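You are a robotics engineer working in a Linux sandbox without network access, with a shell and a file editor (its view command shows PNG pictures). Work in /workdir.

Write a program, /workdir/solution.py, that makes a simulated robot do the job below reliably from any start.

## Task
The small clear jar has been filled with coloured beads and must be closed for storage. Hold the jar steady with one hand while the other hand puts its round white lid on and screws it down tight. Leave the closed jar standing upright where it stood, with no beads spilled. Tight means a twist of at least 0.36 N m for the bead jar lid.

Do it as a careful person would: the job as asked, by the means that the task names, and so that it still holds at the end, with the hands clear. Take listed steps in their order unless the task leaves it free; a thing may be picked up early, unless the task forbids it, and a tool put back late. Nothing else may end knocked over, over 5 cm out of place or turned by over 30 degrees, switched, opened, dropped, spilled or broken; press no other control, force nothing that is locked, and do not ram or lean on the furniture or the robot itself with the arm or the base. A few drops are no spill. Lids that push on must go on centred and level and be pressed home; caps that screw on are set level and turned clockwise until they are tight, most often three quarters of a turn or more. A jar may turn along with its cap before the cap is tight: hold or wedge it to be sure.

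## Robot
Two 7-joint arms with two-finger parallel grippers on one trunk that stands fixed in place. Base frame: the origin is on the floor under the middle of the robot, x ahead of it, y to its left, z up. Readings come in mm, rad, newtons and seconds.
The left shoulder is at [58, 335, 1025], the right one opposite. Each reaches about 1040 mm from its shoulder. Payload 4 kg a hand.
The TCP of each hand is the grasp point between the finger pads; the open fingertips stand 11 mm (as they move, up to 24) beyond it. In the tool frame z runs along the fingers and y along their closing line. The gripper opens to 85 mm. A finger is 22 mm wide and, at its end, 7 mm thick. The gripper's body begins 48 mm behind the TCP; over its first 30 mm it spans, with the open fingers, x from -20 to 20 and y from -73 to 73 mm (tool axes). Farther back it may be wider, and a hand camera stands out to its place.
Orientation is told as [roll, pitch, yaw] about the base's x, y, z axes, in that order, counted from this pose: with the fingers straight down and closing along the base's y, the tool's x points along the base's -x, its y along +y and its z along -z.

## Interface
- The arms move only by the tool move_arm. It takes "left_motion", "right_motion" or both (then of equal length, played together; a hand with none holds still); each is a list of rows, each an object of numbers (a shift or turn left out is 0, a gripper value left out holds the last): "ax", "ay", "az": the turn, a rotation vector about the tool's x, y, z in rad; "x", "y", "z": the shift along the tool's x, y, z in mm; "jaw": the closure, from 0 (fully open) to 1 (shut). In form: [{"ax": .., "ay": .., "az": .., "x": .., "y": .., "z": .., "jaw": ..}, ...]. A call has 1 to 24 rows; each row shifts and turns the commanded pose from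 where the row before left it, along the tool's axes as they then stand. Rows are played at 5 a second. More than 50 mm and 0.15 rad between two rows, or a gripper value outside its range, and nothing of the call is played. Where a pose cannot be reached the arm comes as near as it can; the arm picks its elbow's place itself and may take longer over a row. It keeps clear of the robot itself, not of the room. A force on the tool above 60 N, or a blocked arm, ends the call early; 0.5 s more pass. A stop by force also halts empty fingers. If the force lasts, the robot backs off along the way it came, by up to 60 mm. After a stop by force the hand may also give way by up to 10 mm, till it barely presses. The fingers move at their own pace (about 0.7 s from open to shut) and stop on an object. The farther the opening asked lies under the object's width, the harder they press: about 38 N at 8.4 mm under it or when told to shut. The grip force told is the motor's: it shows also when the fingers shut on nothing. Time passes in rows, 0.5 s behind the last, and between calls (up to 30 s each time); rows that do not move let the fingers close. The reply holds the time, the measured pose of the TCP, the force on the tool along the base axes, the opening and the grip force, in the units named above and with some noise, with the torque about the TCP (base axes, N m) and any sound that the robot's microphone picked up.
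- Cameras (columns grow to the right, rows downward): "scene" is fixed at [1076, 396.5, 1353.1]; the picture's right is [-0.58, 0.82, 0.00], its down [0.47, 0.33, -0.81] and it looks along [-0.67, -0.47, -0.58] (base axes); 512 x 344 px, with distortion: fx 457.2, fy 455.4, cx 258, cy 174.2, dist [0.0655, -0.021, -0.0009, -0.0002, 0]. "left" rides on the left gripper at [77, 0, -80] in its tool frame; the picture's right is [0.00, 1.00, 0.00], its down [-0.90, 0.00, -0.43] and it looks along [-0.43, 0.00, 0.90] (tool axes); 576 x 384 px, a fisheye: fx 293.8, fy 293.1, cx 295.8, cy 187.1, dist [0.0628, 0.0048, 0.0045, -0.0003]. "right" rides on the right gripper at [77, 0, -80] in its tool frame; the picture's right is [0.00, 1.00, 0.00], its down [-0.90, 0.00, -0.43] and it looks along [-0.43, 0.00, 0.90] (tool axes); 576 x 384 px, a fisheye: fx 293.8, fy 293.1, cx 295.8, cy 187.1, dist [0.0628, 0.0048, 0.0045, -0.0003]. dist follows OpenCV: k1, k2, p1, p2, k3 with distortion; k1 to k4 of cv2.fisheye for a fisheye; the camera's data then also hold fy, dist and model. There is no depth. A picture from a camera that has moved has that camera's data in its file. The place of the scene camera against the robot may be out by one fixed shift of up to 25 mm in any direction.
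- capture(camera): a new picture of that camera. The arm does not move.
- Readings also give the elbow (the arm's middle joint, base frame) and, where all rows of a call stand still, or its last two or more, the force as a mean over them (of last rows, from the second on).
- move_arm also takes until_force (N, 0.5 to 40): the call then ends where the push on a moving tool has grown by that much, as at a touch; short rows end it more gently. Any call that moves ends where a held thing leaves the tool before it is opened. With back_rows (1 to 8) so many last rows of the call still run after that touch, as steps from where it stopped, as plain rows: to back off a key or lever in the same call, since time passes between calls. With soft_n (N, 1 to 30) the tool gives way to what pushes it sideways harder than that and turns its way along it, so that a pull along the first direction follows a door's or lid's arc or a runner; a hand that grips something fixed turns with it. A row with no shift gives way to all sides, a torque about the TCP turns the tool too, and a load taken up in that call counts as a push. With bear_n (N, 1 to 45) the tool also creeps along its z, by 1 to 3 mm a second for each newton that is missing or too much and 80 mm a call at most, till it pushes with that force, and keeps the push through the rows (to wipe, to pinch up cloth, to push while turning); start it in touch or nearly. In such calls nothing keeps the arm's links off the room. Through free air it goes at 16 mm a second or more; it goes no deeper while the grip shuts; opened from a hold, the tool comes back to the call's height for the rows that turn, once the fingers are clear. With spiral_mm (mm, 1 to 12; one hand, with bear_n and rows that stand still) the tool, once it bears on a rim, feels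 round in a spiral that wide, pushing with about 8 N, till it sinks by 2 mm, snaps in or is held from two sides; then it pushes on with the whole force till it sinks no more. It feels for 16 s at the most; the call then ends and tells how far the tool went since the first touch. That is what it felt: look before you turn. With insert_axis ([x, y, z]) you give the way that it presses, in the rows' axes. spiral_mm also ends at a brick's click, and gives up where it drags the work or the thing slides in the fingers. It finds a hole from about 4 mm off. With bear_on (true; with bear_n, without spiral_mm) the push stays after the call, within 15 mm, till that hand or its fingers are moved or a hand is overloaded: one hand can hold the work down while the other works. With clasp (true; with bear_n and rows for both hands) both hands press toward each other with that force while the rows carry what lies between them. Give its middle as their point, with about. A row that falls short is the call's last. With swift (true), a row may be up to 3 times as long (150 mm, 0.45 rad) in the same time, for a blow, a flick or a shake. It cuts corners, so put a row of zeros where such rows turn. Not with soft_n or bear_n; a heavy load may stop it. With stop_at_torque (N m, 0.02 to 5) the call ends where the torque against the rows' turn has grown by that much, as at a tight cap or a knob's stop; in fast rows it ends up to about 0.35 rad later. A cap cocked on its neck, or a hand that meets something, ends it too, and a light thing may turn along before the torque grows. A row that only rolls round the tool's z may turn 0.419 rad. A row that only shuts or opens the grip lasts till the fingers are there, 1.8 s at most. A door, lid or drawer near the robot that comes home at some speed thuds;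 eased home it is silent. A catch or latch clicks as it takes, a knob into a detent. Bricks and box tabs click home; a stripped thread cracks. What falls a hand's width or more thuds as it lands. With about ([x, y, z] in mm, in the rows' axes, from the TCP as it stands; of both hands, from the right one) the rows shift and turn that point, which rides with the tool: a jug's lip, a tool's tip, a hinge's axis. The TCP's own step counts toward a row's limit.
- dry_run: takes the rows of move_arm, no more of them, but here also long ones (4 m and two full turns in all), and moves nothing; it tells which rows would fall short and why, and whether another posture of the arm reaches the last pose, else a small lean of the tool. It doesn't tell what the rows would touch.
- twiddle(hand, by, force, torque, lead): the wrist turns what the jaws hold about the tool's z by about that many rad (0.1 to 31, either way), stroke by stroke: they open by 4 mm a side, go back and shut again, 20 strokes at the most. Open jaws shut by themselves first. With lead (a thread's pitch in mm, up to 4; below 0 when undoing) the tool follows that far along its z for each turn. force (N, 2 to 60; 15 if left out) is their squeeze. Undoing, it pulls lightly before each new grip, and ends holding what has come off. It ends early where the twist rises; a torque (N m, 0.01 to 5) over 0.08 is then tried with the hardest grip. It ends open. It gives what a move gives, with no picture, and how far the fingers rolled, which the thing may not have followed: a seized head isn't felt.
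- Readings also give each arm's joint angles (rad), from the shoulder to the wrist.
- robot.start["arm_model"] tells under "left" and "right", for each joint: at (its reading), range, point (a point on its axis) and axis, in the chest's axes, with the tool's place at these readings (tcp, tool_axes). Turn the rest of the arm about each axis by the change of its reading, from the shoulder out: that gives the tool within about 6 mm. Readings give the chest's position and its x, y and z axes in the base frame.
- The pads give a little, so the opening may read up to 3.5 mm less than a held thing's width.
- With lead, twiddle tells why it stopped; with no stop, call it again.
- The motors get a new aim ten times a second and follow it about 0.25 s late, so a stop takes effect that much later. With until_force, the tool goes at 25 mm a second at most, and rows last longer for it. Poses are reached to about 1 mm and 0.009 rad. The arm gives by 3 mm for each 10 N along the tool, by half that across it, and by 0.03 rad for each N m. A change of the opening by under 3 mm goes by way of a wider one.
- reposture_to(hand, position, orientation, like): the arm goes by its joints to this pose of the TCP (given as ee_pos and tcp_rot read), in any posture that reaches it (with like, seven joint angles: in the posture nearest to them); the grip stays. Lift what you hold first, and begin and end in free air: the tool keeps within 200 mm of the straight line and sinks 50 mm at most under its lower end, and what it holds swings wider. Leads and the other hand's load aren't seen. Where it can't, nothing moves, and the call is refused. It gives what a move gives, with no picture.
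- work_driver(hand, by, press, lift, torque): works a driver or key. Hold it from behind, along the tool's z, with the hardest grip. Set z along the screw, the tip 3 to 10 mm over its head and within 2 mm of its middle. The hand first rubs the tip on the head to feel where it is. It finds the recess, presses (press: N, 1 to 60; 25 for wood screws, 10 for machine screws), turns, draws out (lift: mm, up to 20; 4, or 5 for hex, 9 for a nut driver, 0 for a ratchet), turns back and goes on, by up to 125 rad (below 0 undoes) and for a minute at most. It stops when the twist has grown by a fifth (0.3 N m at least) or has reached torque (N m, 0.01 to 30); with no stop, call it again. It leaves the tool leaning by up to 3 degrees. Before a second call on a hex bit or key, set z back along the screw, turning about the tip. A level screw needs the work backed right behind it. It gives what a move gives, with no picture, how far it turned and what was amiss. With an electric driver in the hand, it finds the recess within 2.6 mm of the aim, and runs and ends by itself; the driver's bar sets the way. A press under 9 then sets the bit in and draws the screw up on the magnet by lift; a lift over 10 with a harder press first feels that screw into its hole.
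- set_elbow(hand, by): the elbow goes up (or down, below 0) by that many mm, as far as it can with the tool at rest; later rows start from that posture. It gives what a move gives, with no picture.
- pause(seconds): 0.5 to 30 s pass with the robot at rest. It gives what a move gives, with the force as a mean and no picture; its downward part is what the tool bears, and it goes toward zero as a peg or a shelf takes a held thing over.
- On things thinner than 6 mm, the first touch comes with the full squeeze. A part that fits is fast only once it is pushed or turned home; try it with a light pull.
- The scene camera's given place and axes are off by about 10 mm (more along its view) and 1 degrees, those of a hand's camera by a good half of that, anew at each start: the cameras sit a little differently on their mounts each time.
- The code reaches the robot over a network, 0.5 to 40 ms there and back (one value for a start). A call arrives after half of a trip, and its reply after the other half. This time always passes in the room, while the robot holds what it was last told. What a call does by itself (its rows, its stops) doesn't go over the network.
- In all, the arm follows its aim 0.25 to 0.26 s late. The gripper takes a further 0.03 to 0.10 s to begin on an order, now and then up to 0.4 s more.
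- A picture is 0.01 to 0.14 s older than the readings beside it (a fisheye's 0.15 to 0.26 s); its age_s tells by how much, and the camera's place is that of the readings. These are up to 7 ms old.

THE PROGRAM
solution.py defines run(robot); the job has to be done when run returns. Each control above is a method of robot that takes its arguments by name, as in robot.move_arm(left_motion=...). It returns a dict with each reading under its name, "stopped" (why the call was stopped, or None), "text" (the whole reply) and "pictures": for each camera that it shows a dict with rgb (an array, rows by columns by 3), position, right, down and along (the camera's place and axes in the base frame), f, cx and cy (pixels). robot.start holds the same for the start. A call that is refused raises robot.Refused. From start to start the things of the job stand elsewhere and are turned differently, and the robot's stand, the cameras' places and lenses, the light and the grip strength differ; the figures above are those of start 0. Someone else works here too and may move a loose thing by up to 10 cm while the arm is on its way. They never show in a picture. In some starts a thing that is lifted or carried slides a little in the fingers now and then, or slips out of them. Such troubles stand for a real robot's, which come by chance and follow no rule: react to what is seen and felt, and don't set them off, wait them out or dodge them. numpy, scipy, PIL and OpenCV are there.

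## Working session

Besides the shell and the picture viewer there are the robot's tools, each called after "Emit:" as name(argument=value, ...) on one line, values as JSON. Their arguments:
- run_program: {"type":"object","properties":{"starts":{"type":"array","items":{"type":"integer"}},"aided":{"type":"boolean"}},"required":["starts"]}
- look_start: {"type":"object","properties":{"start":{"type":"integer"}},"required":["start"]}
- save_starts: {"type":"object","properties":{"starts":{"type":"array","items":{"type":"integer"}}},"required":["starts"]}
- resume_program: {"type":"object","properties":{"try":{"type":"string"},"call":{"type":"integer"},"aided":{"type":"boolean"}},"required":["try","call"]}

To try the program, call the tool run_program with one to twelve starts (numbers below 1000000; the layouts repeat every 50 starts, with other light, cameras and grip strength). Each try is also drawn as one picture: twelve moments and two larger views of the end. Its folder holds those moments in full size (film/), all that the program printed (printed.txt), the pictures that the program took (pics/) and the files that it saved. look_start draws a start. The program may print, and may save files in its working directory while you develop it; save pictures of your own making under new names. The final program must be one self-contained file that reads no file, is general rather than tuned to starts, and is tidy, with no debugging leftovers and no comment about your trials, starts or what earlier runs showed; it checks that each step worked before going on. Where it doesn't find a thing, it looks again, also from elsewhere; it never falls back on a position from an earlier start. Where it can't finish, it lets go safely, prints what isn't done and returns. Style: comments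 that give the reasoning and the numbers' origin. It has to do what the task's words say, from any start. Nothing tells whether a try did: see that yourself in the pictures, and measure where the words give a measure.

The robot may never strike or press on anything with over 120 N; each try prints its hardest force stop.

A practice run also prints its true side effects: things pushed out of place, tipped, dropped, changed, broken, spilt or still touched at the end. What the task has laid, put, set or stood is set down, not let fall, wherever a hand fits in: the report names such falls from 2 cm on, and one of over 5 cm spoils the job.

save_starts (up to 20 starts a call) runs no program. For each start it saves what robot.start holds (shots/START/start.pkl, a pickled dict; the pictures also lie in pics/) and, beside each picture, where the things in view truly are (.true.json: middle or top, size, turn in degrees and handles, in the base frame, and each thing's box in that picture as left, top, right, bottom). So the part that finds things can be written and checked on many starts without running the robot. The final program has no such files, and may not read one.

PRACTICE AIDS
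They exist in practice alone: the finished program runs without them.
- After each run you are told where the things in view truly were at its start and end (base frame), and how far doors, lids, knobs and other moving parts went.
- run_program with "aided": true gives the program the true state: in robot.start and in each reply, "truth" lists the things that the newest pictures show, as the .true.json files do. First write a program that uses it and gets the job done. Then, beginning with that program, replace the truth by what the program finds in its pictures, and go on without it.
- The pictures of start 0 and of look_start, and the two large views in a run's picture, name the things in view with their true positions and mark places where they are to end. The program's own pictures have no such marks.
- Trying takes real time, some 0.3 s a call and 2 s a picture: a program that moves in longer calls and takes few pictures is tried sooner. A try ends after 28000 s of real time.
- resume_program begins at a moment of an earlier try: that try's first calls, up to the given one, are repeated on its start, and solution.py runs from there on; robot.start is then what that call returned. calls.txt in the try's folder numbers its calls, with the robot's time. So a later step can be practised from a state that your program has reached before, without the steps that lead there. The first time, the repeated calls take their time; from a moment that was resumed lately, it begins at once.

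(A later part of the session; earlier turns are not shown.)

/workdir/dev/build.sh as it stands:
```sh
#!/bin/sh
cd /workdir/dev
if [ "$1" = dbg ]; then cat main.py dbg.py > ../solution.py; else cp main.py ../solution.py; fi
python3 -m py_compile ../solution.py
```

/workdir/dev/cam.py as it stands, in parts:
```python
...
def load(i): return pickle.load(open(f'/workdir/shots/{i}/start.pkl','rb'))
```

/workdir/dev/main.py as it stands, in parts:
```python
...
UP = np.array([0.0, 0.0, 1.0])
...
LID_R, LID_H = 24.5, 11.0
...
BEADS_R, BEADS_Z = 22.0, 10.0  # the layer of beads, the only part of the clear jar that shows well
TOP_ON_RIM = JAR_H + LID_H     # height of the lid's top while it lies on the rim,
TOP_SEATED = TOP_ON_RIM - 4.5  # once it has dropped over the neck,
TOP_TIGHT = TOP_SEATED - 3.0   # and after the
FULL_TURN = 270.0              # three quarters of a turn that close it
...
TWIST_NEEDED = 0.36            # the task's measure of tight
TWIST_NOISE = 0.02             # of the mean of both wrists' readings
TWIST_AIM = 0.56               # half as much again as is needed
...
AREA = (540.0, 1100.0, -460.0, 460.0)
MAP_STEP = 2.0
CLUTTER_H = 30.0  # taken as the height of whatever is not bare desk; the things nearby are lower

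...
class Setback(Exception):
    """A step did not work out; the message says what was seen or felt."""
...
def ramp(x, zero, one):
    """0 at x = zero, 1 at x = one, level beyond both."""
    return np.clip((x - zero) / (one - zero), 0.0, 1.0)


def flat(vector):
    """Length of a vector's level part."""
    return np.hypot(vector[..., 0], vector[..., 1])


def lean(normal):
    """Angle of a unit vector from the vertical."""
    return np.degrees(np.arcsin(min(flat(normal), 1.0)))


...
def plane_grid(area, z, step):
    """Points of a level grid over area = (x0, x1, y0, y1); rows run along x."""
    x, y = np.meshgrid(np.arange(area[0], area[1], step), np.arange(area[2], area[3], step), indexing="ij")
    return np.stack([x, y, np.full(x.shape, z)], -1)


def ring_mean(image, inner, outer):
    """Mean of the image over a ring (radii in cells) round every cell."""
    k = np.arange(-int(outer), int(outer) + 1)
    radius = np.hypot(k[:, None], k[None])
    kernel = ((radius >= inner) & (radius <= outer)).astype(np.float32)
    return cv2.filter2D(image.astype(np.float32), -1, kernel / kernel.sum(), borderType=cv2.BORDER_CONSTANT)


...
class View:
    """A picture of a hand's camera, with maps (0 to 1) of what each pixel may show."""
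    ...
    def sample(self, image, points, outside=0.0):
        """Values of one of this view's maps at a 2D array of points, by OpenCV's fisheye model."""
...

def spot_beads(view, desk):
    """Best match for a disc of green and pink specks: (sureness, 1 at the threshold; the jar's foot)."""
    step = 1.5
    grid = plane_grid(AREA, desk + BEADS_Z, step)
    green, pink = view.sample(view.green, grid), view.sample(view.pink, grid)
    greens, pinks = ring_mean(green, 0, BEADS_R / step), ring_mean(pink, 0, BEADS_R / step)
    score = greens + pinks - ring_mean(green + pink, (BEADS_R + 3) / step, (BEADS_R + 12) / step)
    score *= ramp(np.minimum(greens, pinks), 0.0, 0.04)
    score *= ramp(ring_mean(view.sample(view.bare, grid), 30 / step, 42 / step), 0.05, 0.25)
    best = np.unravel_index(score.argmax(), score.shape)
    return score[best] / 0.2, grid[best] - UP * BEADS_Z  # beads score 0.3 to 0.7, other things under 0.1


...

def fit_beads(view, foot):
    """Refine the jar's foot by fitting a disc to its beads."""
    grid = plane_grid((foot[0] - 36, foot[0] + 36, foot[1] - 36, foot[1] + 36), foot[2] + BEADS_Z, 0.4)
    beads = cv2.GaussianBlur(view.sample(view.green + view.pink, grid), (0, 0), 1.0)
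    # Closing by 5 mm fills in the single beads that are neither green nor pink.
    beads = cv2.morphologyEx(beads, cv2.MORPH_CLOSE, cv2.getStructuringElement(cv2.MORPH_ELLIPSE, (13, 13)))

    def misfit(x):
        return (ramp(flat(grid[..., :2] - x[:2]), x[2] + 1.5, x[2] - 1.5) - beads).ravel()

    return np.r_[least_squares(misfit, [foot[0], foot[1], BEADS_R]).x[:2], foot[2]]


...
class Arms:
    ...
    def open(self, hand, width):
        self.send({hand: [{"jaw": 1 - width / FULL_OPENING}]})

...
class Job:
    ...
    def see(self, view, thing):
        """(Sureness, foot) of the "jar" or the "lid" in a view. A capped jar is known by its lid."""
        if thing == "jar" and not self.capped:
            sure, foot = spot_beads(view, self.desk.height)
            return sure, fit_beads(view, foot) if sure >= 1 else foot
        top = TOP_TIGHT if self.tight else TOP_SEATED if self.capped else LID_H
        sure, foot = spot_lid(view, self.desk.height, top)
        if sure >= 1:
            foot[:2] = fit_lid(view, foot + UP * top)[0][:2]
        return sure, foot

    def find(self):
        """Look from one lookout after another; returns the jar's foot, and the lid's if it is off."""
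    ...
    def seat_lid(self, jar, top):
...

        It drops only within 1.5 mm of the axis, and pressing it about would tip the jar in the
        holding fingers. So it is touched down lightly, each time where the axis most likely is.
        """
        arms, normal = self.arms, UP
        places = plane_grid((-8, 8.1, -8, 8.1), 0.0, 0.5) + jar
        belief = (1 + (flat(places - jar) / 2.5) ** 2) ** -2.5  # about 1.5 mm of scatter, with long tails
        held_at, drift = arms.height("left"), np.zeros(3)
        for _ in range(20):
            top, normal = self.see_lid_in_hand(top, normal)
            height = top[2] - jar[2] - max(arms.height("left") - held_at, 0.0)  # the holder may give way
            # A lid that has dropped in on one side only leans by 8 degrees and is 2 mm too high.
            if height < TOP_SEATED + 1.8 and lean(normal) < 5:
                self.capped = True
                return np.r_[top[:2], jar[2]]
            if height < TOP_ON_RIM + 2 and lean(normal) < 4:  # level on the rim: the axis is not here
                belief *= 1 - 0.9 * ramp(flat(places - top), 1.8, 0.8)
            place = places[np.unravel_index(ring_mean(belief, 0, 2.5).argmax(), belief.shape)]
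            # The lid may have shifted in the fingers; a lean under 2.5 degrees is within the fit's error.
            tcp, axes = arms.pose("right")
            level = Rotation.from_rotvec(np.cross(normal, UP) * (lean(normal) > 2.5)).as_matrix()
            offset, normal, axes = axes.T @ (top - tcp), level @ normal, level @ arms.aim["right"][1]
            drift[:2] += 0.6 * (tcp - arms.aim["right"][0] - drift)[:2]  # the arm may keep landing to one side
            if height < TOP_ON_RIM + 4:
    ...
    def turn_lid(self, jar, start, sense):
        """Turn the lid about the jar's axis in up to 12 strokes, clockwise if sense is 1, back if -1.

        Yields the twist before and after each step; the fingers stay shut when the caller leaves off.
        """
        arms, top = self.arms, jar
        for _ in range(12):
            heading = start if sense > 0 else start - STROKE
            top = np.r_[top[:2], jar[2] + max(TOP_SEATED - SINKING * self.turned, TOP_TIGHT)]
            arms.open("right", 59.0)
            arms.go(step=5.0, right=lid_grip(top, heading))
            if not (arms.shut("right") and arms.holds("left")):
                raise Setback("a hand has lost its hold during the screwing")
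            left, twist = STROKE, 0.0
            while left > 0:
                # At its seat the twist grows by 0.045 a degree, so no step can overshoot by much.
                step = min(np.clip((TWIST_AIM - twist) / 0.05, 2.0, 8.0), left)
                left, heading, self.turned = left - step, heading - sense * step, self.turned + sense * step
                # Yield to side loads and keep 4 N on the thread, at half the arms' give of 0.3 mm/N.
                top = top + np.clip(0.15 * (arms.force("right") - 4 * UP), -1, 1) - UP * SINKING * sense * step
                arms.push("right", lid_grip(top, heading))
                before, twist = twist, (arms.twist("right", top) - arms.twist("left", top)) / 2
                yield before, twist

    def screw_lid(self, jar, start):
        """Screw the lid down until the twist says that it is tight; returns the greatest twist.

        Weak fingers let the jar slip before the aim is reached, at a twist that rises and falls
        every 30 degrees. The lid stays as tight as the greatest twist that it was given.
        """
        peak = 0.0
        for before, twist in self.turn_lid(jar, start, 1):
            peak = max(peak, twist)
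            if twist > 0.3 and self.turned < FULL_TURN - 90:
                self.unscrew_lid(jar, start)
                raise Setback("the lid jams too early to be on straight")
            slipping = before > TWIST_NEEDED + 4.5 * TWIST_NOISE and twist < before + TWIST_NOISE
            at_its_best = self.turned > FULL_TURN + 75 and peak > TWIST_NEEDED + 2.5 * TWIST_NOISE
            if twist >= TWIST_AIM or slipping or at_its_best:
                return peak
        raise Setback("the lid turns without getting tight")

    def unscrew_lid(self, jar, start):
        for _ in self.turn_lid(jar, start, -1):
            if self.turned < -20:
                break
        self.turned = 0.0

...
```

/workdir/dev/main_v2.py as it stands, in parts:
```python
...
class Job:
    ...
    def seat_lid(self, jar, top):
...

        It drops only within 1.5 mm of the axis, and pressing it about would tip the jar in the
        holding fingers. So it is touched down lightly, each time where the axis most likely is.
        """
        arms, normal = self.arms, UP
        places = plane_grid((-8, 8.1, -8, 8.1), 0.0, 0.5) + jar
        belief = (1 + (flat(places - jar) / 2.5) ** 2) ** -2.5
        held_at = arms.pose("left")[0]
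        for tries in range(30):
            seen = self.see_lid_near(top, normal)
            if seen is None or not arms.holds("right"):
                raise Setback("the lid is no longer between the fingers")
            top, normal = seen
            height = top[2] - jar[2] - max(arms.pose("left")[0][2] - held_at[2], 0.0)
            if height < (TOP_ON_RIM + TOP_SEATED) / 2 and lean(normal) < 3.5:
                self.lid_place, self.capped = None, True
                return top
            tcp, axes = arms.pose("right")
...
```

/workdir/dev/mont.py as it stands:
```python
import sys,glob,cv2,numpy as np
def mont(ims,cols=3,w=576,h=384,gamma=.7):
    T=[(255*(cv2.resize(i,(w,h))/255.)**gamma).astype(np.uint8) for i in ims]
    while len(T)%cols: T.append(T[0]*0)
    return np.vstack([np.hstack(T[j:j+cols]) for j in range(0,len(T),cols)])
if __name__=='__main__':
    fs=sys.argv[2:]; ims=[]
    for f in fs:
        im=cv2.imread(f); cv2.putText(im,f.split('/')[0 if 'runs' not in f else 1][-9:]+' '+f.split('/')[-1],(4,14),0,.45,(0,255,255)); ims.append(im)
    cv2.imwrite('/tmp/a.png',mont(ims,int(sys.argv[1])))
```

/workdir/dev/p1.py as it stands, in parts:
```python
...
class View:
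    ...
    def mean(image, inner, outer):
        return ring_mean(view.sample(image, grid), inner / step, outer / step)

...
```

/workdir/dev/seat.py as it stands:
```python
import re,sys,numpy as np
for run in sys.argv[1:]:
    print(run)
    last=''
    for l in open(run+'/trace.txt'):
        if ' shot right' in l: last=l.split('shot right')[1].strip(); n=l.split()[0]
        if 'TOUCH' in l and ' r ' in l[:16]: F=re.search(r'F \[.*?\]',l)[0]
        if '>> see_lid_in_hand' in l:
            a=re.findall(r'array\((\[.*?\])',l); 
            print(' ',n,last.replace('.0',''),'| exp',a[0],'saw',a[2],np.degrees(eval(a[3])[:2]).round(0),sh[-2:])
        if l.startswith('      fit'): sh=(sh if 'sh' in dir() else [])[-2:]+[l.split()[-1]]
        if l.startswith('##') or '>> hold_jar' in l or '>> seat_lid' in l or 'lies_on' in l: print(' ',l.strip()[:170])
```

View /workdir/runs/017_start21/film.png

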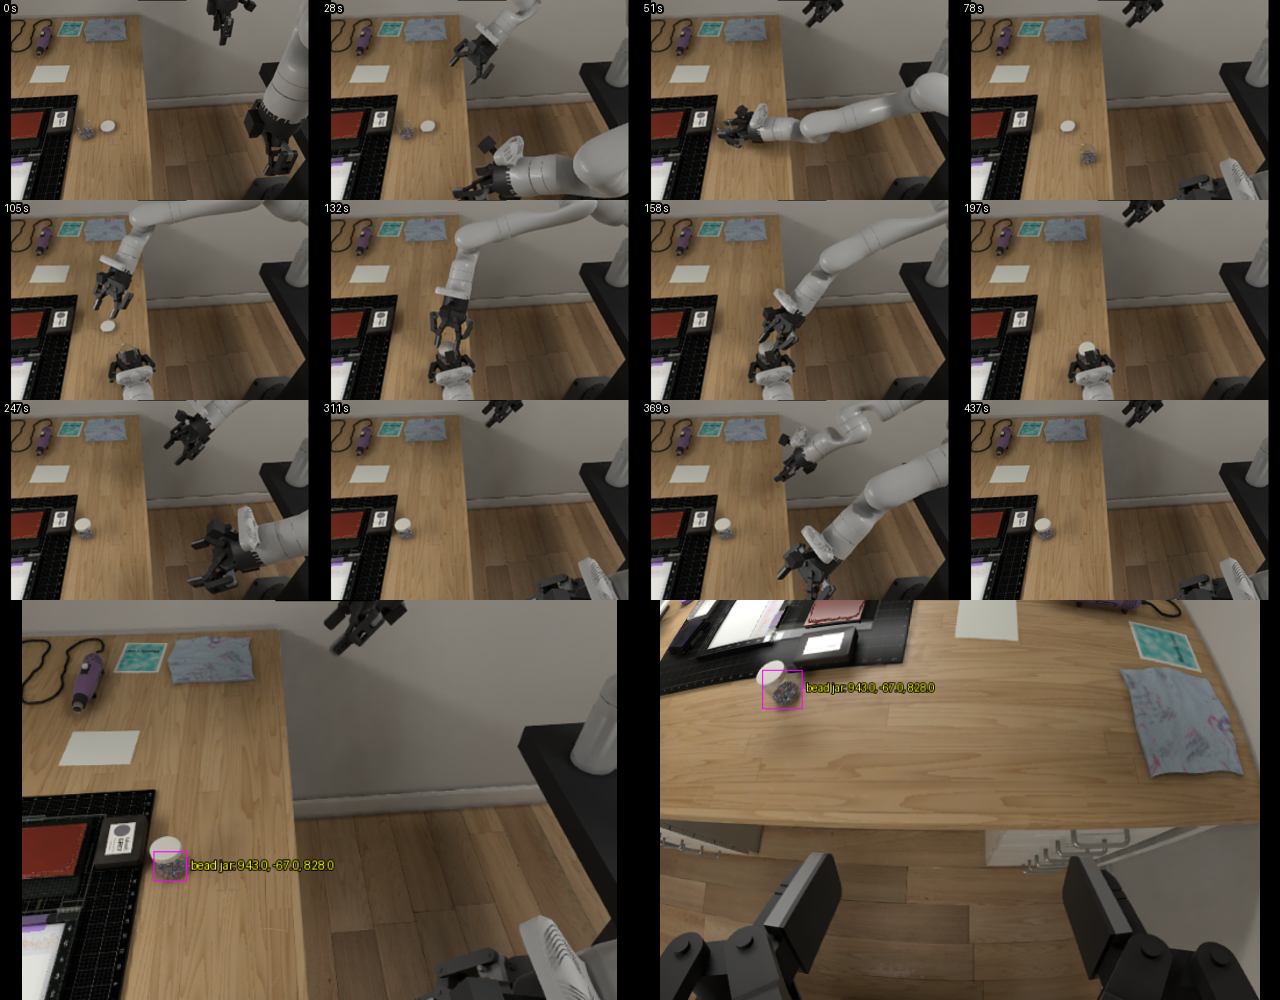

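```bash
cd /workdir; cat > dev/t31.py <<'E'
import re,glob,numpy as np
np.set_printoptions(precision=1,suppress=True,linewidth=200)
rows=[]
for f in sorted(glob.glob('runs/01[24678]*/trace.txt')+glob.glob('runs/02*/trace.txt')):
    L=open(f).read().split('\n'); sees=[]; taps=0
    for l in L:
        m=re.search(r">> see \['jar'\] -> \(np.float\d+\(([-\d.e]+)\), array\(\[\s*([-\d.]+)\s*,\s*([-\d.]+)",l)
        if m: sees.append(np.array([float(m[2]),float(m[3])]))
        m=re.search(r"^\d+ t \S+ l \d+ p (\[.*?\])",l)
        if m: lp=np.array(eval(m[1]))[:2]
        m=re.search(r"shot \w+ jar(\[.*?\])",l)
        if m: tj=np.array(eval(m[1]))[:2]
        if '>> hold_jar' in l:
            hold=float(re.findall(r'float64\((.*?)\)',l)[0]); est=np.array(l.split('-> [')[1].split(']')[0].split(),float)[:2]; br,bl,tcp,t0=sees[-2],sees[-1],lp,tj; taps=-1
        if '>> see_lid_' in l: taps+=1
        if '>> seat_lid' in l:
            s=np.array(l.split('-> [')[1].split(']')[0].split(),float)[:2]
            h=np.radians(hold); A=np.array([[np.cos(h),np.sin(h)],[-np.sin(h),np.cos(h)]])
            mech=bl+A[1]*(A[1]@(tcp-bl))
            rows.append(np.r_[A@(s-est),A@(s-mech),A@(s-br)])
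            print(f[5:16],taps,'s-est',A@(s-est),'s-mech',A@(s-mech),'s-br',A@(s-br),'br-true',A@(br-t0),'bl-true',A@(bl-t0),'moved',A@(tj-t0),'s-true',A@(s-tj))
R=np.array(rows); print(R.mean(0),R.std(0),(R[:,:2]+R[:,2:4]).std(0)/2)
E
python3 dev/t31.py; cat > dev/t32.py <<'E'
import pickle,glob,numpy as np
np.set_printoptions(precision=1,suppress=True,linewidth=200)
rows=[]
for f in sorted(glob.glob('runs/*/err.pkl')):
    E=pickle.load(open(f,'rb'))
    for h in ('left','right'):
        e=[x for x in E if x['h']==h]
        for i,x in enumerate(e):
            if x['who']=='feel<take' and not x['stop']:
                d=[y['pose'][0]-y['aim'][0] for y in e[i-2:i+1]]; rows.append(d); print(f[5:16],h[0],*d)
R=np.array(rows); print(np.sqrt((R**2).mean(0)), R.mean(0))
for k in (.5,1): print(k,np.sqrt(((R[:,2]-k*R[:,1])**2).mean(0)))
E
python3 dev/t32.py
```

```text
012_start1/ 1 s-est [0.2 0.5] s-mech [1.2 0.8] s-br [ 0.2 -0.3] br-true [-0.5  0.6] bl-true [-1.5  0.3] moved [0. 0.] s-true [-0.3  0.3]
012_start2/ 1 s-est [-1.  -0.3] s-mech [0.2 0.4] s-br [-1.  -0.6] br-true [0.2 0.8] bl-true [-1.   0.1] moved [0. 0.] s-true [-0.8  0.3]
012_start3/ 1 s-est [-0.3  0.8] s-mech [2.3 1.7] s-br [-0.3  0.5] br-true [0.9 0.2] bl-true [-1.7 -0.7] moved [-0.1 -1. ] s-true [0.7 1.7]
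012_start4/ 2 s-est [-0.6 -0.1] s-mech [ 0.3 -0.6] s-br [-0.6  0.6] br-true [ 0.2 -0.1] bl-true [-0.7  0.4] moved [0.2 1. ] s-true [-0.6 -0.5]
012_start5/ 3 s-est [0.2 0.1] s-mech [-1.2  1.3] s-br [0.2 0.6] br-true [-0.8  0.9] bl-true [ 0.6 -0.3] moved [0.2 1. ] s-true [-0.8  0.5]
012_start6/ 1 s-est [0.5 0.8] s-mech [ 2.5 -1.1] s-br [ 0.5 -0.4] br-true [ 1.  -0.2] bl-true [-1.   1.6] moved [1.2 0.8] s-true [ 0.3 -1.4]
012_start8/ 1 s-est [0.1 0. ] s-mech [-1.  -0.1] s-br [0.1 0.7] br-true [ 1.9 -0.2] bl-true [3.  0.1] moved [1.2 0.8] s-true [ 0.9 -0.4]
014_start10 2 s-est [0.4 0. ] s-mech [0.3 0.4] s-br [ 0.4 -0. ] br-true [0.5 0.1] bl-true [ 0.6 -0.4] moved [0. 0.] s-true [0.9 0.1]
014_start12 1 s-est [-0.2 -0.3] s-mech [ 0.2 -0.3] s-br [-0.2  0.7] br-true [ 1.  -0.1] bl-true [ 0.6 -0. ] moved [0.4 0.9] s-true [ 0.4 -0.3]
014_start13 3 s-est [ 1.1 -0.1] s-mech [-0.7  2.3] s-br [1.1 0.8] br-true [-1.2  1. ] bl-true [ 0.6 -1.4] moved [0. 0.] s-true [-0.1  1.8]
014_start14 2 s-est [0.4 1.2] s-mech [-1.7  0.5] s-br [0.4 1.7] br-true [-1.3  0.2] bl-true [0.8 0.9] moved [-0.8  1.2] s-true [-0.1  0.8]
014_start15 2 s-est [1.1 0.2] s-mech [-2.  -0.1] s-br [ 1.1 -2.4] br-true [-0.9  0.2] bl-true [2.2 0.5] moved [ 0.5 -3.1] s-true [-0.3  1. ]
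014_start16 6 s-est [-1.7  0.5] s-mech [-4.1  1.9] s-br [-1.7  0.2] br-true [-0.8  1. ] bl-true [ 1.6 -0.3] moved [0. 0.] s-true [-2.5  1.2]
014_start17 1 s-est [-0.1  0.1] s-mech [-1.5  0.4] s-br [-0.1 -0.2] br-true [-0.2  1. ] bl-true [1.2 0.6] moved [0. 0.] s-true [-0.3  0.8]
014_start18 2 s-est [0.5 0.1] s-mech [-0.6  0.2] s-br [0.5 0.7] br-true [-1.8 -0.1] bl-true [-0.7 -0. ] moved [-1.   0.2] s-true [-0.3  0.5]
014_start19 3 s-est [ 0.9 -0.1] s-mech [-0.3 -1.5] s-br [0.9 1. ] br-true [-0.  -0.8] bl-true [1.2 0.7] moved [0.2 1. ] s-true [ 0.7 -0.8]
014_start7/ 1 s-est [0.4 0.4] s-mech [-0.2 -0.2] s-br [0.4 0.5] br-true [-0.4  0.3] bl-true [0.1 0.9] moved [0. 0.] s-true [-0.1  0.8]
014_start9/ 1 s-est [-0.3  0.7] s-mech [-1.2 -0.2] s-br [-0.3  0.5] br-true [-0.1  0.3] bl-true [0.9 1.2] moved [-0.8  1.2] s-true [ 0.4 -0.3]
016_start11 1 s-est [-0.3 -0.7] s-mech [-0.  -0.1] s-br [-0.3 -0.9] br-true [ 0.6 -0.2] bl-true [ 0.4 -0.8] moved [ 0.5 -1.3] s-true [-0.2  0.3]
016_start19 2 s-est [0.4 0.8] s-mech [ 0.4 -0.9] s-br [0.4 0.9] br-true [ 0.1 -0.1] bl-true [0.  1.5] moved [0.2 1. ] s-true [ 0.3 -0.3]
017_start20 4 s-est [1.6 0.3] s-mech [1.6 0. ] s-br [1.6 0.1] br-true [-1.  -0.1] bl-true [-1.   0.1] moved [ 0.9 -0.4] s-true [-0.3  0.4]
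017_start21 1 s-est [-0.3 -1.1] s-mech [-1.   0.9] s-br [-0.3  0.7] br-true [-0.4  0.8] bl-true [ 0.4 -1. ] moved [0.2 1. ] s-true [-0.8  0.6]
017_start22 3 s-est [-1.5  0.7] s-mech [1.1 0.5] s-br [-1.5 -0.3] br-true [ 1.  -0.4] bl-true [-1.6 -0.2] moved [ 0.6 -1.3] s-true [-1.1  0.6]
017_start23 2 s-est [-0.3  0.1] s-mech [-1.4  1. ] s-br [-0.3  0.9] br-true [-0.8  1.1] bl-true [0.3 0.2] moved [0.2 1. ] s-true [-1.3  1. ]
017_start24 1 s-est [-0.1 -0.2] s-mech [0.3 1. ] s-br [-0.1 -1. ] br-true [-0.1  1. ] bl-true [-0.5 -0.1] moved [0. 0.] s-true [-0.1  0.1]
017_start25 15 s-est [ 2.2 -2.1] s-mech [ 2.  -0.4] s-br [ 2.2 -3.2] br-true [0.7 0.5] bl-true [ 0.9 -1.2] moved [ 0.6 -2.1] s-true [ 2.2 -0.6]
[ 0.1  0.1 -0.2  0.3  0.1  0.1] [0.8 0.7 1.4 0.9 0.8 1. ] [0.9 0.6]
017_start20 l [-0.4 -0.3  1.1] [-0.   0.1  1.2] [-0.3  0.6  0.6]
017_start20 r [-0.3  0.5  1.3] [ 0.1 -0.3  0.6] [0.9 0.3 1.1]
017_start20 r [ 0.4 -0.3  0.5] [ 0.8 -0.5  1.2] [0.5 0.1 1.2]
017_start20 r [-1.  -0.8 -0.9] [-1.3 -1.1 -2.1] [-2.3 -1.9 -2. ]
017_start21 l [ 2.9 -1.2 -2.3] [ 1.1 -0.1 -0.4] [1.4 1.5 1.1]
017_start21 l [ 2.8  0.9 -0.4] [ 2.7  1.5 -1.6] [ 1.8 -0.3  0.5]
017_start21 l [ 0.  -2.6 -2.5] [ 0.5 -2.1 -0.6] [ 0.2 -0.1  1.3]
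017_start21 r [ 1.1 -0.3  0.3] [1.3 0.1 0.2] [ 0.3  0.7 -0.1]
017_start22 l [-0.1  0.3 -1.8] [ 0.5 -0.1 -0.7] [-1.  -0.  -0.1]
017_start22 l [ 0.1  0.8 -1.4] [-0.7  0.3 -0.7] [-0.8  1.2 -1.6]
017_start22 r [-0.2 -0.3  2.7] [ 0.6 -1.4  0.7] [ 0.2  0.3 -0.4]
017_start22 r [ 0.5 -3.  -2.1] [ 1.8 -2.2 -1.8] [ 0.5 -1.  -1. ]
017_start23 l [-0.   0.8 -0.2] [0.2 0.7 1. ] [ 0.7  0.1 -0.5]
017_start23 r [ 1.   1.  -2.5] [-0.5  0.1 -2.3] [ 0.3  0.  -2. ]
017_start24 l [ 0.4  2.8 -2.6] [ 0.4  2.1 -1.8] [ 1.   0.2 -0.1]
017_start24 l [0.  0.7 0.7] [-0.5  0.6 -0.5] [-0.8  0.2 -1.6]
017_start24 l [-0.9  0.3 -0.1] [-0.3  0.9 -0.8] [-0.2  0.6  0.8]
017_start24 r [-0.3  1.6  0.1] [-0.8  0.3 -0.7] [ 0.6 -0.3 -0.5]
017_start25 l [0.8 0.7 0. ] [ 2.   0.5 -0.2] [-1.3 -0.3 -0.4]
017_start25 l [-0.7 -0.4  2. ] [-0.8 -0.5  2.6] [0.2 0.3 0.6]
017_start25 r [ 0.8  0.2 -0.4] [0.  1.8 0.2] [-1.1  0.7  0.3]
017_start25 r [0.6 0.6 1.1] [-0.2  0.3  1.1] [ 0.1 -1.  -0.6]
[[1.  1.3 1.5]
 [1.  1.1 1.3]
 [0.9 0.7 1. ]] [[ 0.3  0.1 -0.3]
 [ 0.3  0.  -0.2]
 [ 0.   0.1 -0.1]]
0.5 [0.8 0.8 0.9]
1 [1.1 1.1 1.2]
```

```bash
cd /workdir; cat > dev/tw.py <<'E'
import re,sys
for run in sys.argv[1:]:
    out=[];g=None
    for l in open(run+'/trace.txt'):
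        m=re.search(r'twist (\S+) (\S+)',l)
        if m and l.startswith('      twist'): out.append('%.2f'%((float(m[1])-float(m[2]))/2))
        m=re.search(r'^\d+ t \S+ r .* w (\S+) (\S+) j',l)
        if m and 58<float(m[1])<60 and out and out[-1]!='|': out.append('|')
        if m and 46<float(m[1])<51: g=m[2]
        if l.startswith('## The lid'): res=l.strip()
    print(run[5:],g,' '.join(out[-16:]),res[20:])
E
python3 dev/tw.py runs/016* runs/017*; grep -h "shot" runs/017_start23/trace.txt | tail -3;  cat runs/017_start23/printed.txt; python3 - <<'E'
import pickle
log=pickle.load(open('/workdir/runs/017_start23/log.pkl','rb'))
for t in log[-1]['read']['truth']:
    if 'bead' in t['name']: print(t)
E
```

```text
016_start11 34.0 0.04 0.04 0.06 0.06 | 0.02 0.06 0.05 0.06 -0.01 | 0.19 0.34 0.46 0.54 0.57  0.58 N m after 264 degrees.
016_start19 20.7 0.02 0.04 0.06 | 0.05 0.07 0.00 0.04 0.06 | 0.10 0.32 0.45 0.46 0.51 0.51  0.51 N m after 267 degrees.
017_start20 22.6 0.07 | 0.01 0.05 0.03 0.04 0.04 | 0.14 0.26 0.41 0.43 0.42 0.44 0.53 0.50  0.52 N m after 274 degrees.
017_start21 23.7 0.02 | 0.04 0.03 0.06 0.02 0.03 | 0.15 0.32 0.34 0.24 0.46 0.52 0.55 0.56  0.57 N m after 278 degrees.
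017_start22 29.4 0.06 0.04 0.04 0.04 | 0.01 0.02 0.01 0.06 0.04 | 0.20 0.34 0.43 0.49 0.48  0.49 N m after 264 degrees.
017_start23 33.1 0.02 0.04 0.03 0.03 0.03 | 0.04 0.01 0.05 0.03 0.02 | 0.18 0.35 0.47 0.49  0.49 N m after 262 degrees.
017_start24 40.5 0.06 0.04 0.04 | 0.03 0.06 0.01 0.04 0.07 | 0.13 0.32 0.39 0.46 0.50 0.49  0.50 N m after 268 degrees.
017_start25 31.9 0.02 0.03 0.05 | 0.06 0.04 0.04 0.04 0.05 | 0.17 0.37 0.42 0.50 0.54 0.61  0.62 N m after 266 degrees.
53 shot right jar[779.0, 76.0, 828.0] y82.0 t0 lid[779.0, 76.0, 857.0] y-72.0 t0
120 shot left jar[779.0, 76.0, 828.0] y82.0 t0 lid[779.0, 76.0, 854.0] y29.0 t0
121 shot right jar[779.0, 76.0, 828.0] y82.0 t0 lid[779.0, 76.0, 854.0] y29.0 t0
The lid is tight: 0.49 N m after 262 degrees.
Done: the closed jar stands in its place.
calls 122 t 185.1
{'name': 'bead jar', 'centre': [779.0, 76.0, 828.0], 'size': [48.0, 48.0, 56.0], 'yaw': 82.0, 'tilt': 0, 'foot_top_z': [800.0, 856.0]}
{'name': 'bead jar lid', 'centre': [779.0, 76.0, 854.0], 'size': [49.0, 49.0, 11.0], 'yaw': 29.0, 'tilt': 0, 'foot_top_z': [848.0, 859.0]}
```

```bash
cd /workdir/dev; python3 - <<'E'
s=open('main.py').read()
def rep(a,b,n=1):
    global s
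    assert s.count(a)==n,(s.count(a),a)
    s=s.replace(a,b)
a=s.index('def spot_beads'); b=s.index('def fit_beads')
s=s[:a]+'''def on_wood(view, desk):
    """Map (0 to 1) of the places that have bare desk on at least one side, unlike the things on the mat."""
    bare = view.sample(view.bare, plane_grid(AREA, desk, SPOT_STEP))
    return ramp(ring_mean(bare, 30 / SPOT_STEP, 42 / SPOT_STEP), 0.05, 0.25)


def spot_beads(view, desk):
    """Best match for a disc of green and pink specks: (sureness, 1 at the threshold; the jar's foot)."""
    grid, radius = plane_grid(AREA, desk + BEADS_Z, SPOT_STEP), BEADS_R / SPOT_STEP
    green, pink = view.sample(view.green, grid), view.sample(view.pink, grid)
    greens, pinks = ring_mean(green, 0, radius), ring_mean(pink, 0, radius)
    score = greens + pinks - ring_mean(green + pink, radius + 2, radius + 8)
    score *= ramp(np.minimum(greens, pinks), 0.0, 0.04) * on_wood(view, desk)
    best = np.unravel_index(score.argmax(), score.shape)
    return score[best] / 0.2, grid[best] - UP * BEADS_Z  # beads score 0.3 to 0.7, other things under 0.1


def spot_lid(view, desk, top):
    """Best match for a white disc whose top is that high: (sureness, 1 at the threshold; foot)."""
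    grid, radius = plane_grid(AREA, desk + top - LID_H / 2, SPOT_STEP), LID_R / SPOT_STEP
    white = view.sample(view.white, grid)
    score = (ring_mean(white, 0, radius - 0.7) - 1.5 * ring_mean(white, radius + 2.7, radius + 8)) * on_wood(view, desk)
    best = np.unravel_index(score.argmax(), score.shape)
    return score[best] / 0.7, np.r_[grid[best][:2], desk]  # the lid scores 0.85 to 1, labels up to 0.55


'''+s[b:]
rep('MAP_STEP = 2.0\n','MAP_STEP, SPOT_STEP = 2.0, 1.5  # cells of the map of clutter, and of the search for the things\n')
rep('range(20):\n            top, normal = self.see_lid','range(30):\n            top, normal = self.see_lid')
rep('''            # A lid that has dropped in on one side only leans by 8 degrees and is 2 mm too high.
            if height < TOP_SEATED + 1.8 and lean(normal) < 5:''','''            # The height is good to 0.6 mm. A lid that has dropped in on one side only leans by 8 degrees.
            if height < TOP_SEATED + 2.5 and lean(normal) < 5:''')
rep("height < TOP_ON_RIM + 2 and lean","height < TOP_ON_RIM + 3.5 and lean")
rep('''        Yields the twist before and after each step;''','''        Yields the twist after each step;''')
rep('''                before, twist = twist, (arms.twist("right", top) - arms.twist("left", top)) / 2
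                yield before, twist
''','''                twist = (arms.twist("right", top) - arms.twist("left", top)) / 2
                yield twist
''')
a=s.index('        peak = 0.0\n'); b=s.index('        raise Setback("the lid turns without')
s=s[:a]+'''        peak, enough = 0.0, FULL_TURN + 75  # by then, that fall and rise has come twice
        for twist in self.turn_lid(jar, start, 1):
            peak = max(peak, twist)
            if twist > 0.3 and self.turned < FULL_TURN - 90:
                self.unscrew_lid(jar, start)
                raise Setback("the lid jams too early to be on straight")
            if twist > TWIST_NEEDED + 5.5 * TWIST_NOISE:
                enough = min(enough, self.turned + 8)  # fingers that hold reach the aim in half of that
            if twist >= TWIST_AIM or self.turned >= enough and peak > TWIST_NEEDED + 3 * TWIST_NOISE:
                return peak
'''+s[b:]
open('main.py','w').write(s)
E
cat > t33.py <<'E'
# scores of spot_lid / spot_beads in every logged view
import sys,glob,pickle,os,numpy as np
from multiprocessing import Pool
from mkset import *
def scores(view,desk,top):
    return spot_lid(view,desk,top)
def one(run):
    d=load(run); h=(d['left'][1]+d['right'][1])/2; out=[]; es=sorted(d['left'][0]+d['right'][0],key=lambda x:x[0]['n']); J=L=None; seen=set()
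    for e,p,m in es:
        for t in e['read'].get('truth',[]):
            if t['name']=='bead jar': J=np.array(t['centre'])
            if t['name']=='bead jar lid': L=np.array(t['centre'])
        if J is None or L is None or p[0][2]<925 or e['last'][e['cam']+'_width']<80: continue
        key=(e['cam'],tuple((p[0]/20).round()),tuple((J/10).round()),L[2]>840)
        if key in seen: continue
        seen.add(key)
        v=View(e['pic'],p,m); look='L0' if abs(p[0][2]-1020)<8 else 'Lx'
        if L[2]>840 and L[2]<858 :
            s,f=spot_lid(v,h,TOP_TIGHT); out.append((run[-11:],'capped',look,float(s),float(flat(f-J))))
        elif L[2]<810:
            s,f=spot_lid(v,h,LID_H); out.append((run[-11:],'lid',look,float(s),float(flat(f-L))))
            s,f=spot_beads(v,h); out.append((run[-11:],'beads',look,float(s),float(flat(f-J))))
    return out
if __name__=='__main__':
    runs=[r for a in sys.argv[1:] for r in sorted(glob.glob('/workdir/runs/%s_start*'%a)) if os.path.exists(r+'/log.pkl')]
    with Pool(2) as P: out=sum(P.map(one,runs),[])
    for kind in('capped','lid','beads'):
        o=[x for x in out if x[1]==kind]
        print(kind,len(o),'true pct',np.percentile([x[3] for x in o if x[4]<20],[0,5,25,50]).round(2),'false top',sorted([(round(x[3],2),round(x[4]),x[0]) for x in o if x[4]>=20])[-6:])
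    import itertools
    for r,g in itertools.groupby([x for x in out if x[1]=='capped'],key=lambda x:x[0]): print(r,' '.join('%.1f%s'%(x[3],'' if x[4]<20 else '!') for x in g))
E
time python3 t33.py 014 016 017
```

```text
capped 89 true pct [0.75 0.86 1.08 1.24] false top [(0.81, 375, '017_start21'), (0.82, 374, '017_start21'), (0.82, 375, '017_start21'), (0.82, 377, '017_start21'), (0.86, 283, '014_start10'), (0.86, 334, '016_start19')]
lid 247 true pct [0.7  1.06 1.28 1.37] false top [(0.54, 267, '/014_start7'), (0.62, 267, '014_start15'), (0.66, 141, '014_start12'), (0.69, 151, '017_start20'), (0.7, 148, '016_start11'), (0.7, 149, '014_start11')]
beads 247 true pct [0.02 0.48 1.74 2.23] false top [(0.14, 21, '014_start17'), (0.22, 20, '014_start17'), (0.29, 22, '016_start19'), (0.34, 27, '017_start21'), (0.92, 22, '/014_start9'), (0.95, 20, '014_start13')]
014_start10 1.4 1.2 0.9! 1.1
014_start12 1.2 1.3
014_start13 1.4 1.3 1.0 1.4
014_start14 1.3 1.2 1.2 1.1
014_start15 1.3 1.2 1.1 1.1
014_start17 1.4 1.2 1.2 1.1
014_start18 1.4 1.3 0.9 1.2
/014_start7 1.2 1.3 0.9 0.9 0.5! 1.1
/014_start9 1.3 1.2 0.8 0.9 0.6! 1.0
016_start11 1.4 1.4 1.0 1.4
016_start19 1.4 1.3 0.9! 1.1
017_start20 1.3 1.3 1.1 1.4
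017_start21 1.3 1.3 0.8 0.8! 0.4! 0.8! 0.5! 0.7! 0.3! 0.7! 0.8! 1.0 0.5! 0.8! 0.4! 0.7! 0.7! 0.8! 1.0 0.8! 0.4! 0.7! 0.4! 0.8! 0.8!
017_start22 1.3 1.3 0.9 1.3
017_start23 1.3 1.3
017_start24 1.3 1.2 1.0 1.1
017_start25 1.3 1.3 1.1 0.8
real	1m8.577s
user	2m8.067s
sys	0m6.049s
```

```bash
cd /workdir/dev; cat > /tmp/crop.py <<'E'
import sys; sys.path.insert(0,'/workdir/dev')
from mkset import *
import mont
ims=[]
for run in ('017_start21','014_start9'):
    d=load('/workdir/runs/'+run); h=d['left'][1]
    es=sorted(d['left'][0]+d['right'][0],key=lambda x:x[0]['n'])
    J=[t['centre'] for e,p,m in es for t in e['read'].get('truth',[]) if t['name']=='bead jar'][-1]
    for e,p,m in (es[-12:-6] if '21' in run else es[-4:]):
        v=View(e['pic'],p,m); g=plane_grid((J[0]-60,J[0]+60,J[1]-60,J[1]+60),h+TOP_TIGHT-5.5,0.6)
        a=v.sample(v.rgb,g)[::-1,::-1,::-1]; b=v.sample(v.white,g)[::-1,::-1,None]*np.ones(3)*255
        ims.append(np.vstack([a,b]))
cv2.imwrite('/tmp/a.png',np.vstack([np.hstack(ims[:5]),np.hstack(ims[5:10])]).astype(np.uint8))
E
python3 /tmp/crop.py
```

```text
(no output)
```

View /tmp/a.png

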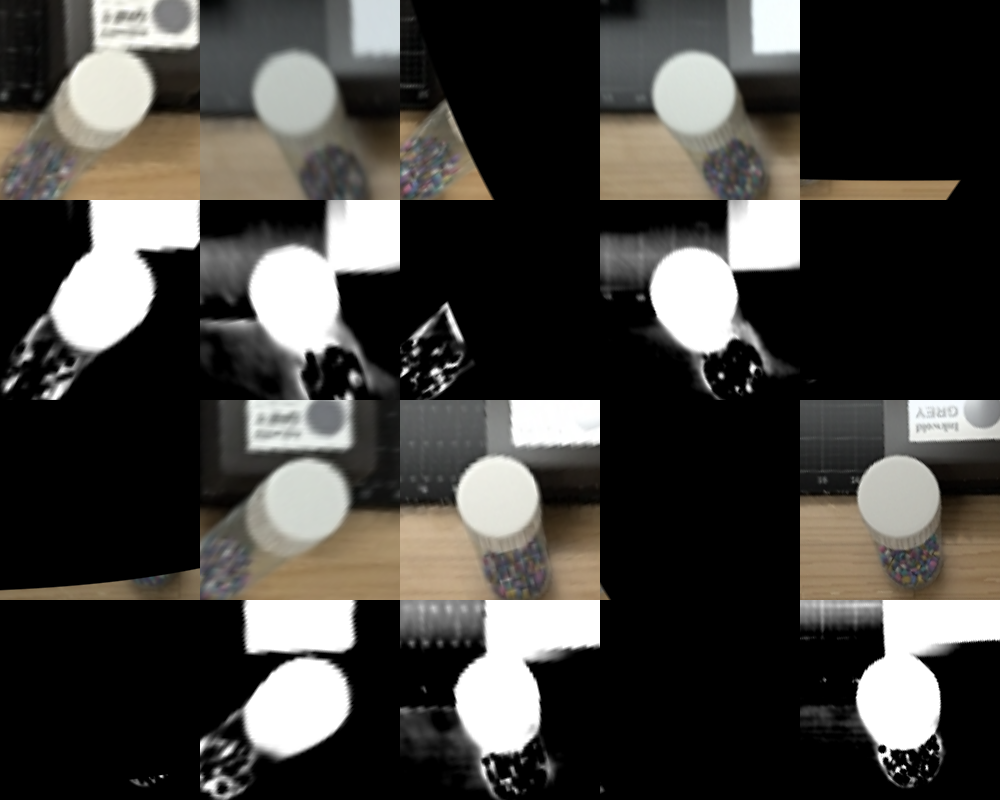

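```bash
cd /workdir/dev; python3 - <<'E'
s=open('main.py').read()
def rep(a,b,n=1):
    global s
    assert s.count(a)==n,(s.count(a),a)
    s=s.replace(a,b)
rep('''        sure, foot = spot_lid(view, self.desk.height, top)
        if sure >= 1:
''','''        sure, foot = spot_lid(view, self.desk.height, top)
        if sure < 1 and self.capped:  # at a slant it may blend with white things behind, but the beads show
            sure, foot = spot_beads(view, self.desk.height)
            sure = min(sure, 1.0)
        if sure >= 1:
''')
open('main.py','w').write(s)
s=open('t33.py').read()
s=s.replace("s,f=spot_lid(v,h,TOP_TIGHT);","import types; s,f=Job.see(types.SimpleNamespace(capped=True,tight=True,desk=types.SimpleNamespace(height=h)),v,'jar');").replace("elif L[2]<810:","elif 0:").replace("('capped','lid','beads')","('capped',)").replace("'%.1f%s'%(x[3],'' if x[4]<20 else '!')","'%.2f(%.0f)'%(x[3],x[4])")
open('t34.py','w').write(s)
E
python3 t34.py 012 014 016 017
```

```text
capped 115 true pct [0.01 0.56 1.   1.17] false top [(0.0, 334, '/012_start8'), (0.07, 33, '017_start21'), (0.08, 33, '017_start21'), (0.09, 32, '017_start21'), (0.62, 22, '/014_start9'), (1.0, 22, '/014_start7')]
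/012_start1 1.36(3) 1.24(3) 0.70(8) 1.08(4)
/012_start2 1.40(2) 1.32(1) 1.00(5) 1.05(3)
/012_start3 1.41(2) 1.15(3)
/012_start4 1.36(2) 1.27(3) 1.00(1) 1.19(4)
/012_start5 1.17(1) 1.32(2)
/012_start6 1.28(1) 1.28(3) 1.00(1) 1.04(2)
/012_start8 1.35(1) 1.29(3) 1.00(3) 1.01(4) 1.04(4) 0.00(334)
014_start10 1.38(1) 1.24(4) 0.01(8) 1.06(5)
014_start12 1.23(1) 1.27(3)
014_start13 1.38(1) 1.35(3) 1.03(3) 1.38(1)
014_start14 1.32(2) 1.24(2) 1.21(1) 1.14(2)
014_start15 1.27(1) 1.25(2) 1.14(1) 1.08(3)
014_start17 1.40(0) 1.21(1) 1.15(1) 1.08(1)
014_start18 1.36(0) 1.26(3) 1.00(1) 1.18(3)
/014_start7 1.21(2) 1.26(2) 1.00(3) 1.00(1) 1.00(22) 1.10(1)
/014_start9 1.31(0) 1.21(3) 0.16(11) 1.00(2) 0.62(22) 1.03(1)
016_start11 1.36(1) 1.36(2) 0.68(8) 1.40(1)
016_start19 1.36(1) 1.33(3) 0.75(5) 1.14(5)
017_start20 1.30(1) 1.32(2) 1.11(2) 1.40(0)
017_start21 1.26(1) 1.26(2) 1.00(2) 0.02(4) 1.00(17) 1.00(2) 0.09(32) 0.08(33) 0.00(280) 1.00(1) 1.00(3) 1.05(2) 1.00(1) 1.00(2) 1.00(4) 1.00(2) 0.07(33) 1.00(2) 1.04(2) 1.00(2) 1.00(3) 1.00(2) 0.00(284) 1.00(4) 1.00(2)
017_start22 1.30(1) 1.34(0) 0.50(6) 1.35(1)
017_start23 1.33(1) 1.30(2)
017_start24 1.33(3) 1.25(3) 0.36(9) 1.06(3)
017_start25 1.35(2) 1.27(2) 1.15(1) 0.51(6)
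```

```bash
cd /workdir/dev; sh build.sh dbg
```

```text
(no output)
```

Emit:
run_program(starts=[26,27,28,29,50,51,52,53,54,55,56,57], aided=true)

```text
start 26: the program ran to its end; ended at 235 s after 154 calls; force stops 0; side effects: none; picture: runs/018_start26/film.png
truly, at the start (base frame, mm): bead jar middle [792.0, 214.0, 828.0], turned -112.0 degrees; bead jar lid middle [820.0, -40.0, 805.0], turned -90.0 degrees
truly, at the end (base frame, mm): bead jar middle [793.0, 213.0, 828.0], turned -112.0 degrees; bead jar lid middle [793.0, 213.0, 854.0], turned 33.0 degrees
truly, parts that move: stamping press lid turns from 0 (shut) to 181 (open) degrees: 181 at the start, 181 to 181 on the way, 181 at the end
The lid is tight: 0.57 N m after 265 degrees.
Done: the closed jar stands in its place.
calls 154 t 234.5

start 27: the program ran to its end; ended at 205 s after 145 calls; force stops 0; side effects: none; picture: runs/018_start27/film.png
truly, at the start (base frame, mm): bead jar middle [738.0, 110.0, 828.0], turned 36.0 degrees
truly, at the end (base frame, mm): bead jar middle [740.0, 111.0, 828.0], turned 34.0 degrees; bead jar lid middle [740.0, 111.0, 854.0], turned 31.0 degrees; grey ink pad lid middle [929.0, -122.0, 820.0], turned 2.0 degrees; grey ink pad middle [929.0, -122.0, 814.0], turned 2.0 degrees
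truly, parts that move: stamping press lid turns from 0 (shut) to 181 (open) degrees: 181 at the start, 181 to 181 on the way, 181 at the end
The lid is tight: 0.53 N m after 268 degrees.
Done: the closed jar stands in its place.
calls 145 t 204.7

start 28: the program ran to its end; ended at 184 s after 125 calls; force stops 0; side effects: none; picture: runs/018_start28/film.png
truly, at the start (base frame, mm): bead jar middle [753.0, 197.0, 828.0], turned -155.0 degrees
truly, at the end (base frame, mm): bead jar middle [754.0, 199.0, 828.0], turned -162.0 degrees; bead jar lid middle [754.0, 199.0, 854.0], turned 24.0 degrees
truly, parts that move: stamping press lid turns from 0 (shut) to 181 (open) degrees: 181 at the start, 181 to 181 on the way, 181 at the end
The lid is tight: 0.60 N m after 271 degrees.
Done: the closed jar stands in its place.
calls 125 t 184.0

start 29: the program ran to its end; ended at 238 s after 157 calls; force stops 0; side effects: none; picture: runs/018_start29/film.png
truly, at the start (base frame, mm): bead jar middle [875.0, 66.0, 828.0], turned -159.0 degrees
truly, at the end (base frame, mm): bead jar middle [872.0, 68.0, 828.0], turned -162.0 degrees; bead jar lid middle [872.0, 68.0, 854.0], turned 22.0 degrees
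truly, parts that move: stamping press lid turns from 0 (shut) to 181 (open) degrees: 181 at the start, 181 to 181 on the way, 181 at the end
The lid is tight: 0.59 N m after 266 degrees.
Done: the closed jar stands in its place.
calls 157 t 238.1

start 50: the program ran to its end; ended at 184 s after 121 calls; force stops 0; side effects: none; picture: runs/018_start50/film.png
truly, at the start (base frame, mm): bead jar middle [734.0, 176.0, 828.0], turned 58.0 degrees
truly, at the end (base frame, mm): bead jar middle [733.0, 176.0, 828.0], turned 53.0 degrees; bead jar lid middle [733.0, 176.0, 854.0], turned 26.0 degrees; grey ink pad lid middle [929.0, -122.0, 820.0], turned 2.0 degrees; grey ink pad middle [929.0, -122.0, 814.0], turned 2.0 degrees
truly, parts that move: stamping press lid turns from 0 (shut) to 181 (open) degrees: 181 at the start, 181 to 181 on the way, 181 at the end
The lid is tight: 0.55 N m after 269 degrees.
Done: the closed jar stands in its place.
calls 121 t 183.9

start 51: the program ran to its end; ended at 239 s after 158 calls; force stops 0; side effects: none; picture: runs/018_start51/film.png
truly, at the start (base frame, mm): bead jar middle [904.0, 147.0, 828.0], turned -30.0 degrees
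truly, at the end (base frame, mm): bead jar middle [905.0, 146.0, 828.0], turned -28.0 degrees; bead jar lid middle [905.0, 146.0, 854.0], turned 27.0 degrees
truly, parts that move: stamping press lid turns from 0 (shut) to 181 (open) degrees: 181 at the start, 181 to 181 on the way, 181 at the end
The lid is tight: 0.60 N m after 266 degrees.
Done: the closed jar stands in its place.
calls 158 t 239.1

start 52: the program ran to its end; ended at 237 s after 156 calls; force stops 0; side effects: none; picture: runs/018_start52/film.png
truly, at the start (base frame, mm): bead jar middle [932.0, 249.0, 828.0], turned 141.0 degrees
truly, at the end (base frame, mm): bead jar middle [933.0, 250.0, 828.0], turned 145.0 degrees; bead jar lid middle [933.0, 250.0, 854.0], turned 35.0 degrees
truly, parts that move: stamping press lid turns from 0 (shut) to 181 (open) degrees: 181 at the start, 181 to 181 on the way, 181 at the end
The lid is tight: 0.57 N m after 264 degrees.
Done: the closed jar stands in its place.
calls 156 t 236.5

start 53: the program ran to its end; ended at 189 s after 130 calls; force stops 0; side effects: none; picture: runs/018_start53/film.png
truly, at the start (base frame, mm): bead jar middle [714.0, 228.0, 828.0], turned -107.0 degrees; bead jar lid middle [770.0, -90.0, 805.0], turned -90.0 degrees
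truly, at the end (base frame, mm): bead jar middle [714.0, 227.0, 828.0], turned -110.0 degrees; bead jar lid middle [714.0, 227.0, 854.0], turned 24.0 degrees; grey ink pad lid middle [929.0, -122.0, 820.0], turned 2.0 degrees; grey ink pad middle [929.0, -122.0, 814.0], turned 2.0 degrees
truly, parts that move: stamping press lid turns from 0 (shut) to 181 (open) degrees: 181 at the start, 181 to 181 on the way, 181 at the end
The lid is tight: 0.63 N m after 269 degrees.
Done: the closed jar stands in its place.
calls 130 t 189.4

start 54: the program ran to its end; ended at 242 s after 155 calls; force stops 0; side effects: none; picture: runs/018_start54/film.png
truly, at the start (base frame, mm): bead jar middle [872.0, 130.0, 828.0], turned -127.0 degrees
truly, at the end (base frame, mm): bead jar middle [870.0, 133.0, 828.0], turned -127.0 degrees; bead jar lid middle [870.0, 133.0, 854.0], turned 28.0 degrees
truly, parts that move: stamping press lid turns from 0 (shut) to 181 (open) degrees: 181 at the start, 181 to 181 on the way, 181 at the end
The lid is tight: 0.57 N m after 267 degrees.
Done: the closed jar stands in its place.
calls 155 t 242.4

start 55: the program ran to its end; ended at 182 s after 119 calls; force stops 0; side effects: none; picture: runs/018_start55/film.png
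truly, at the start (base frame, mm): bead jar middle [759.0, -34.0, 828.0], turned -90.0 degrees
truly, at the end (base frame, mm): bead jar middle [762.0, -34.0, 828.0], turned -87.0 degrees; bead jar lid middle [762.0, -34.0, 854.0], turned 28.0 degrees
truly, parts that move: stamping press lid turns from 0 (shut) to 181 (open) degrees: 181 at the start, 181 to 181 on the way, 181 at the end
The lid is tight: 0.62 N m after 266 degrees.
Done: the closed jar stands in its place.
calls 119 t 181.8

start 56: the program ran to its end; ended at 243 s after 157 calls; force stops 0; side effects: none; picture: runs/018_start56/film.png
truly, at the start (base frame, mm): bead jar middle [908.0, 58.0, 828.0], turned -35.0 degrees
truly, at the end (base frame, mm): bead jar middle [910.0, 55.0, 828.0], turned -35.0 degrees
truly, parts that move: stamping press lid turns from 0 (shut) to 181 (open) degrees: 181 at the start, 181 to 181 on the way, 181 at the end
The lid is tight: 0.60 N m after 264 degrees.
Done: the closed jar stands in its place.
calls 157 t 243.1

start 57: the program ran to its end; ended at 241 s after 160 calls; force stops 0; side effects: none; picture: runs/018_start57/film.png
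truly, at the start (base frame, mm): bead jar middle [892.0, -122.0, 828.0], turned -24.0 degrees
truly, at the end (base frame, mm): bead jar middle [893.0, -121.0, 828.0], turned -29.0 degrees; bead jar lid middle [893.0, -121.0, 854.0], turned 31.0 degrees
truly, parts that move: stamping press lid turns from 0 (shut) to 181 (open) degrees: 181 at the start, 181 to 181 on the way, 181 at the end
The lid is tight: 0.59 N m after 266 degrees.
Done: the closed jar stands in its place.
calls 160 t 240.9
```

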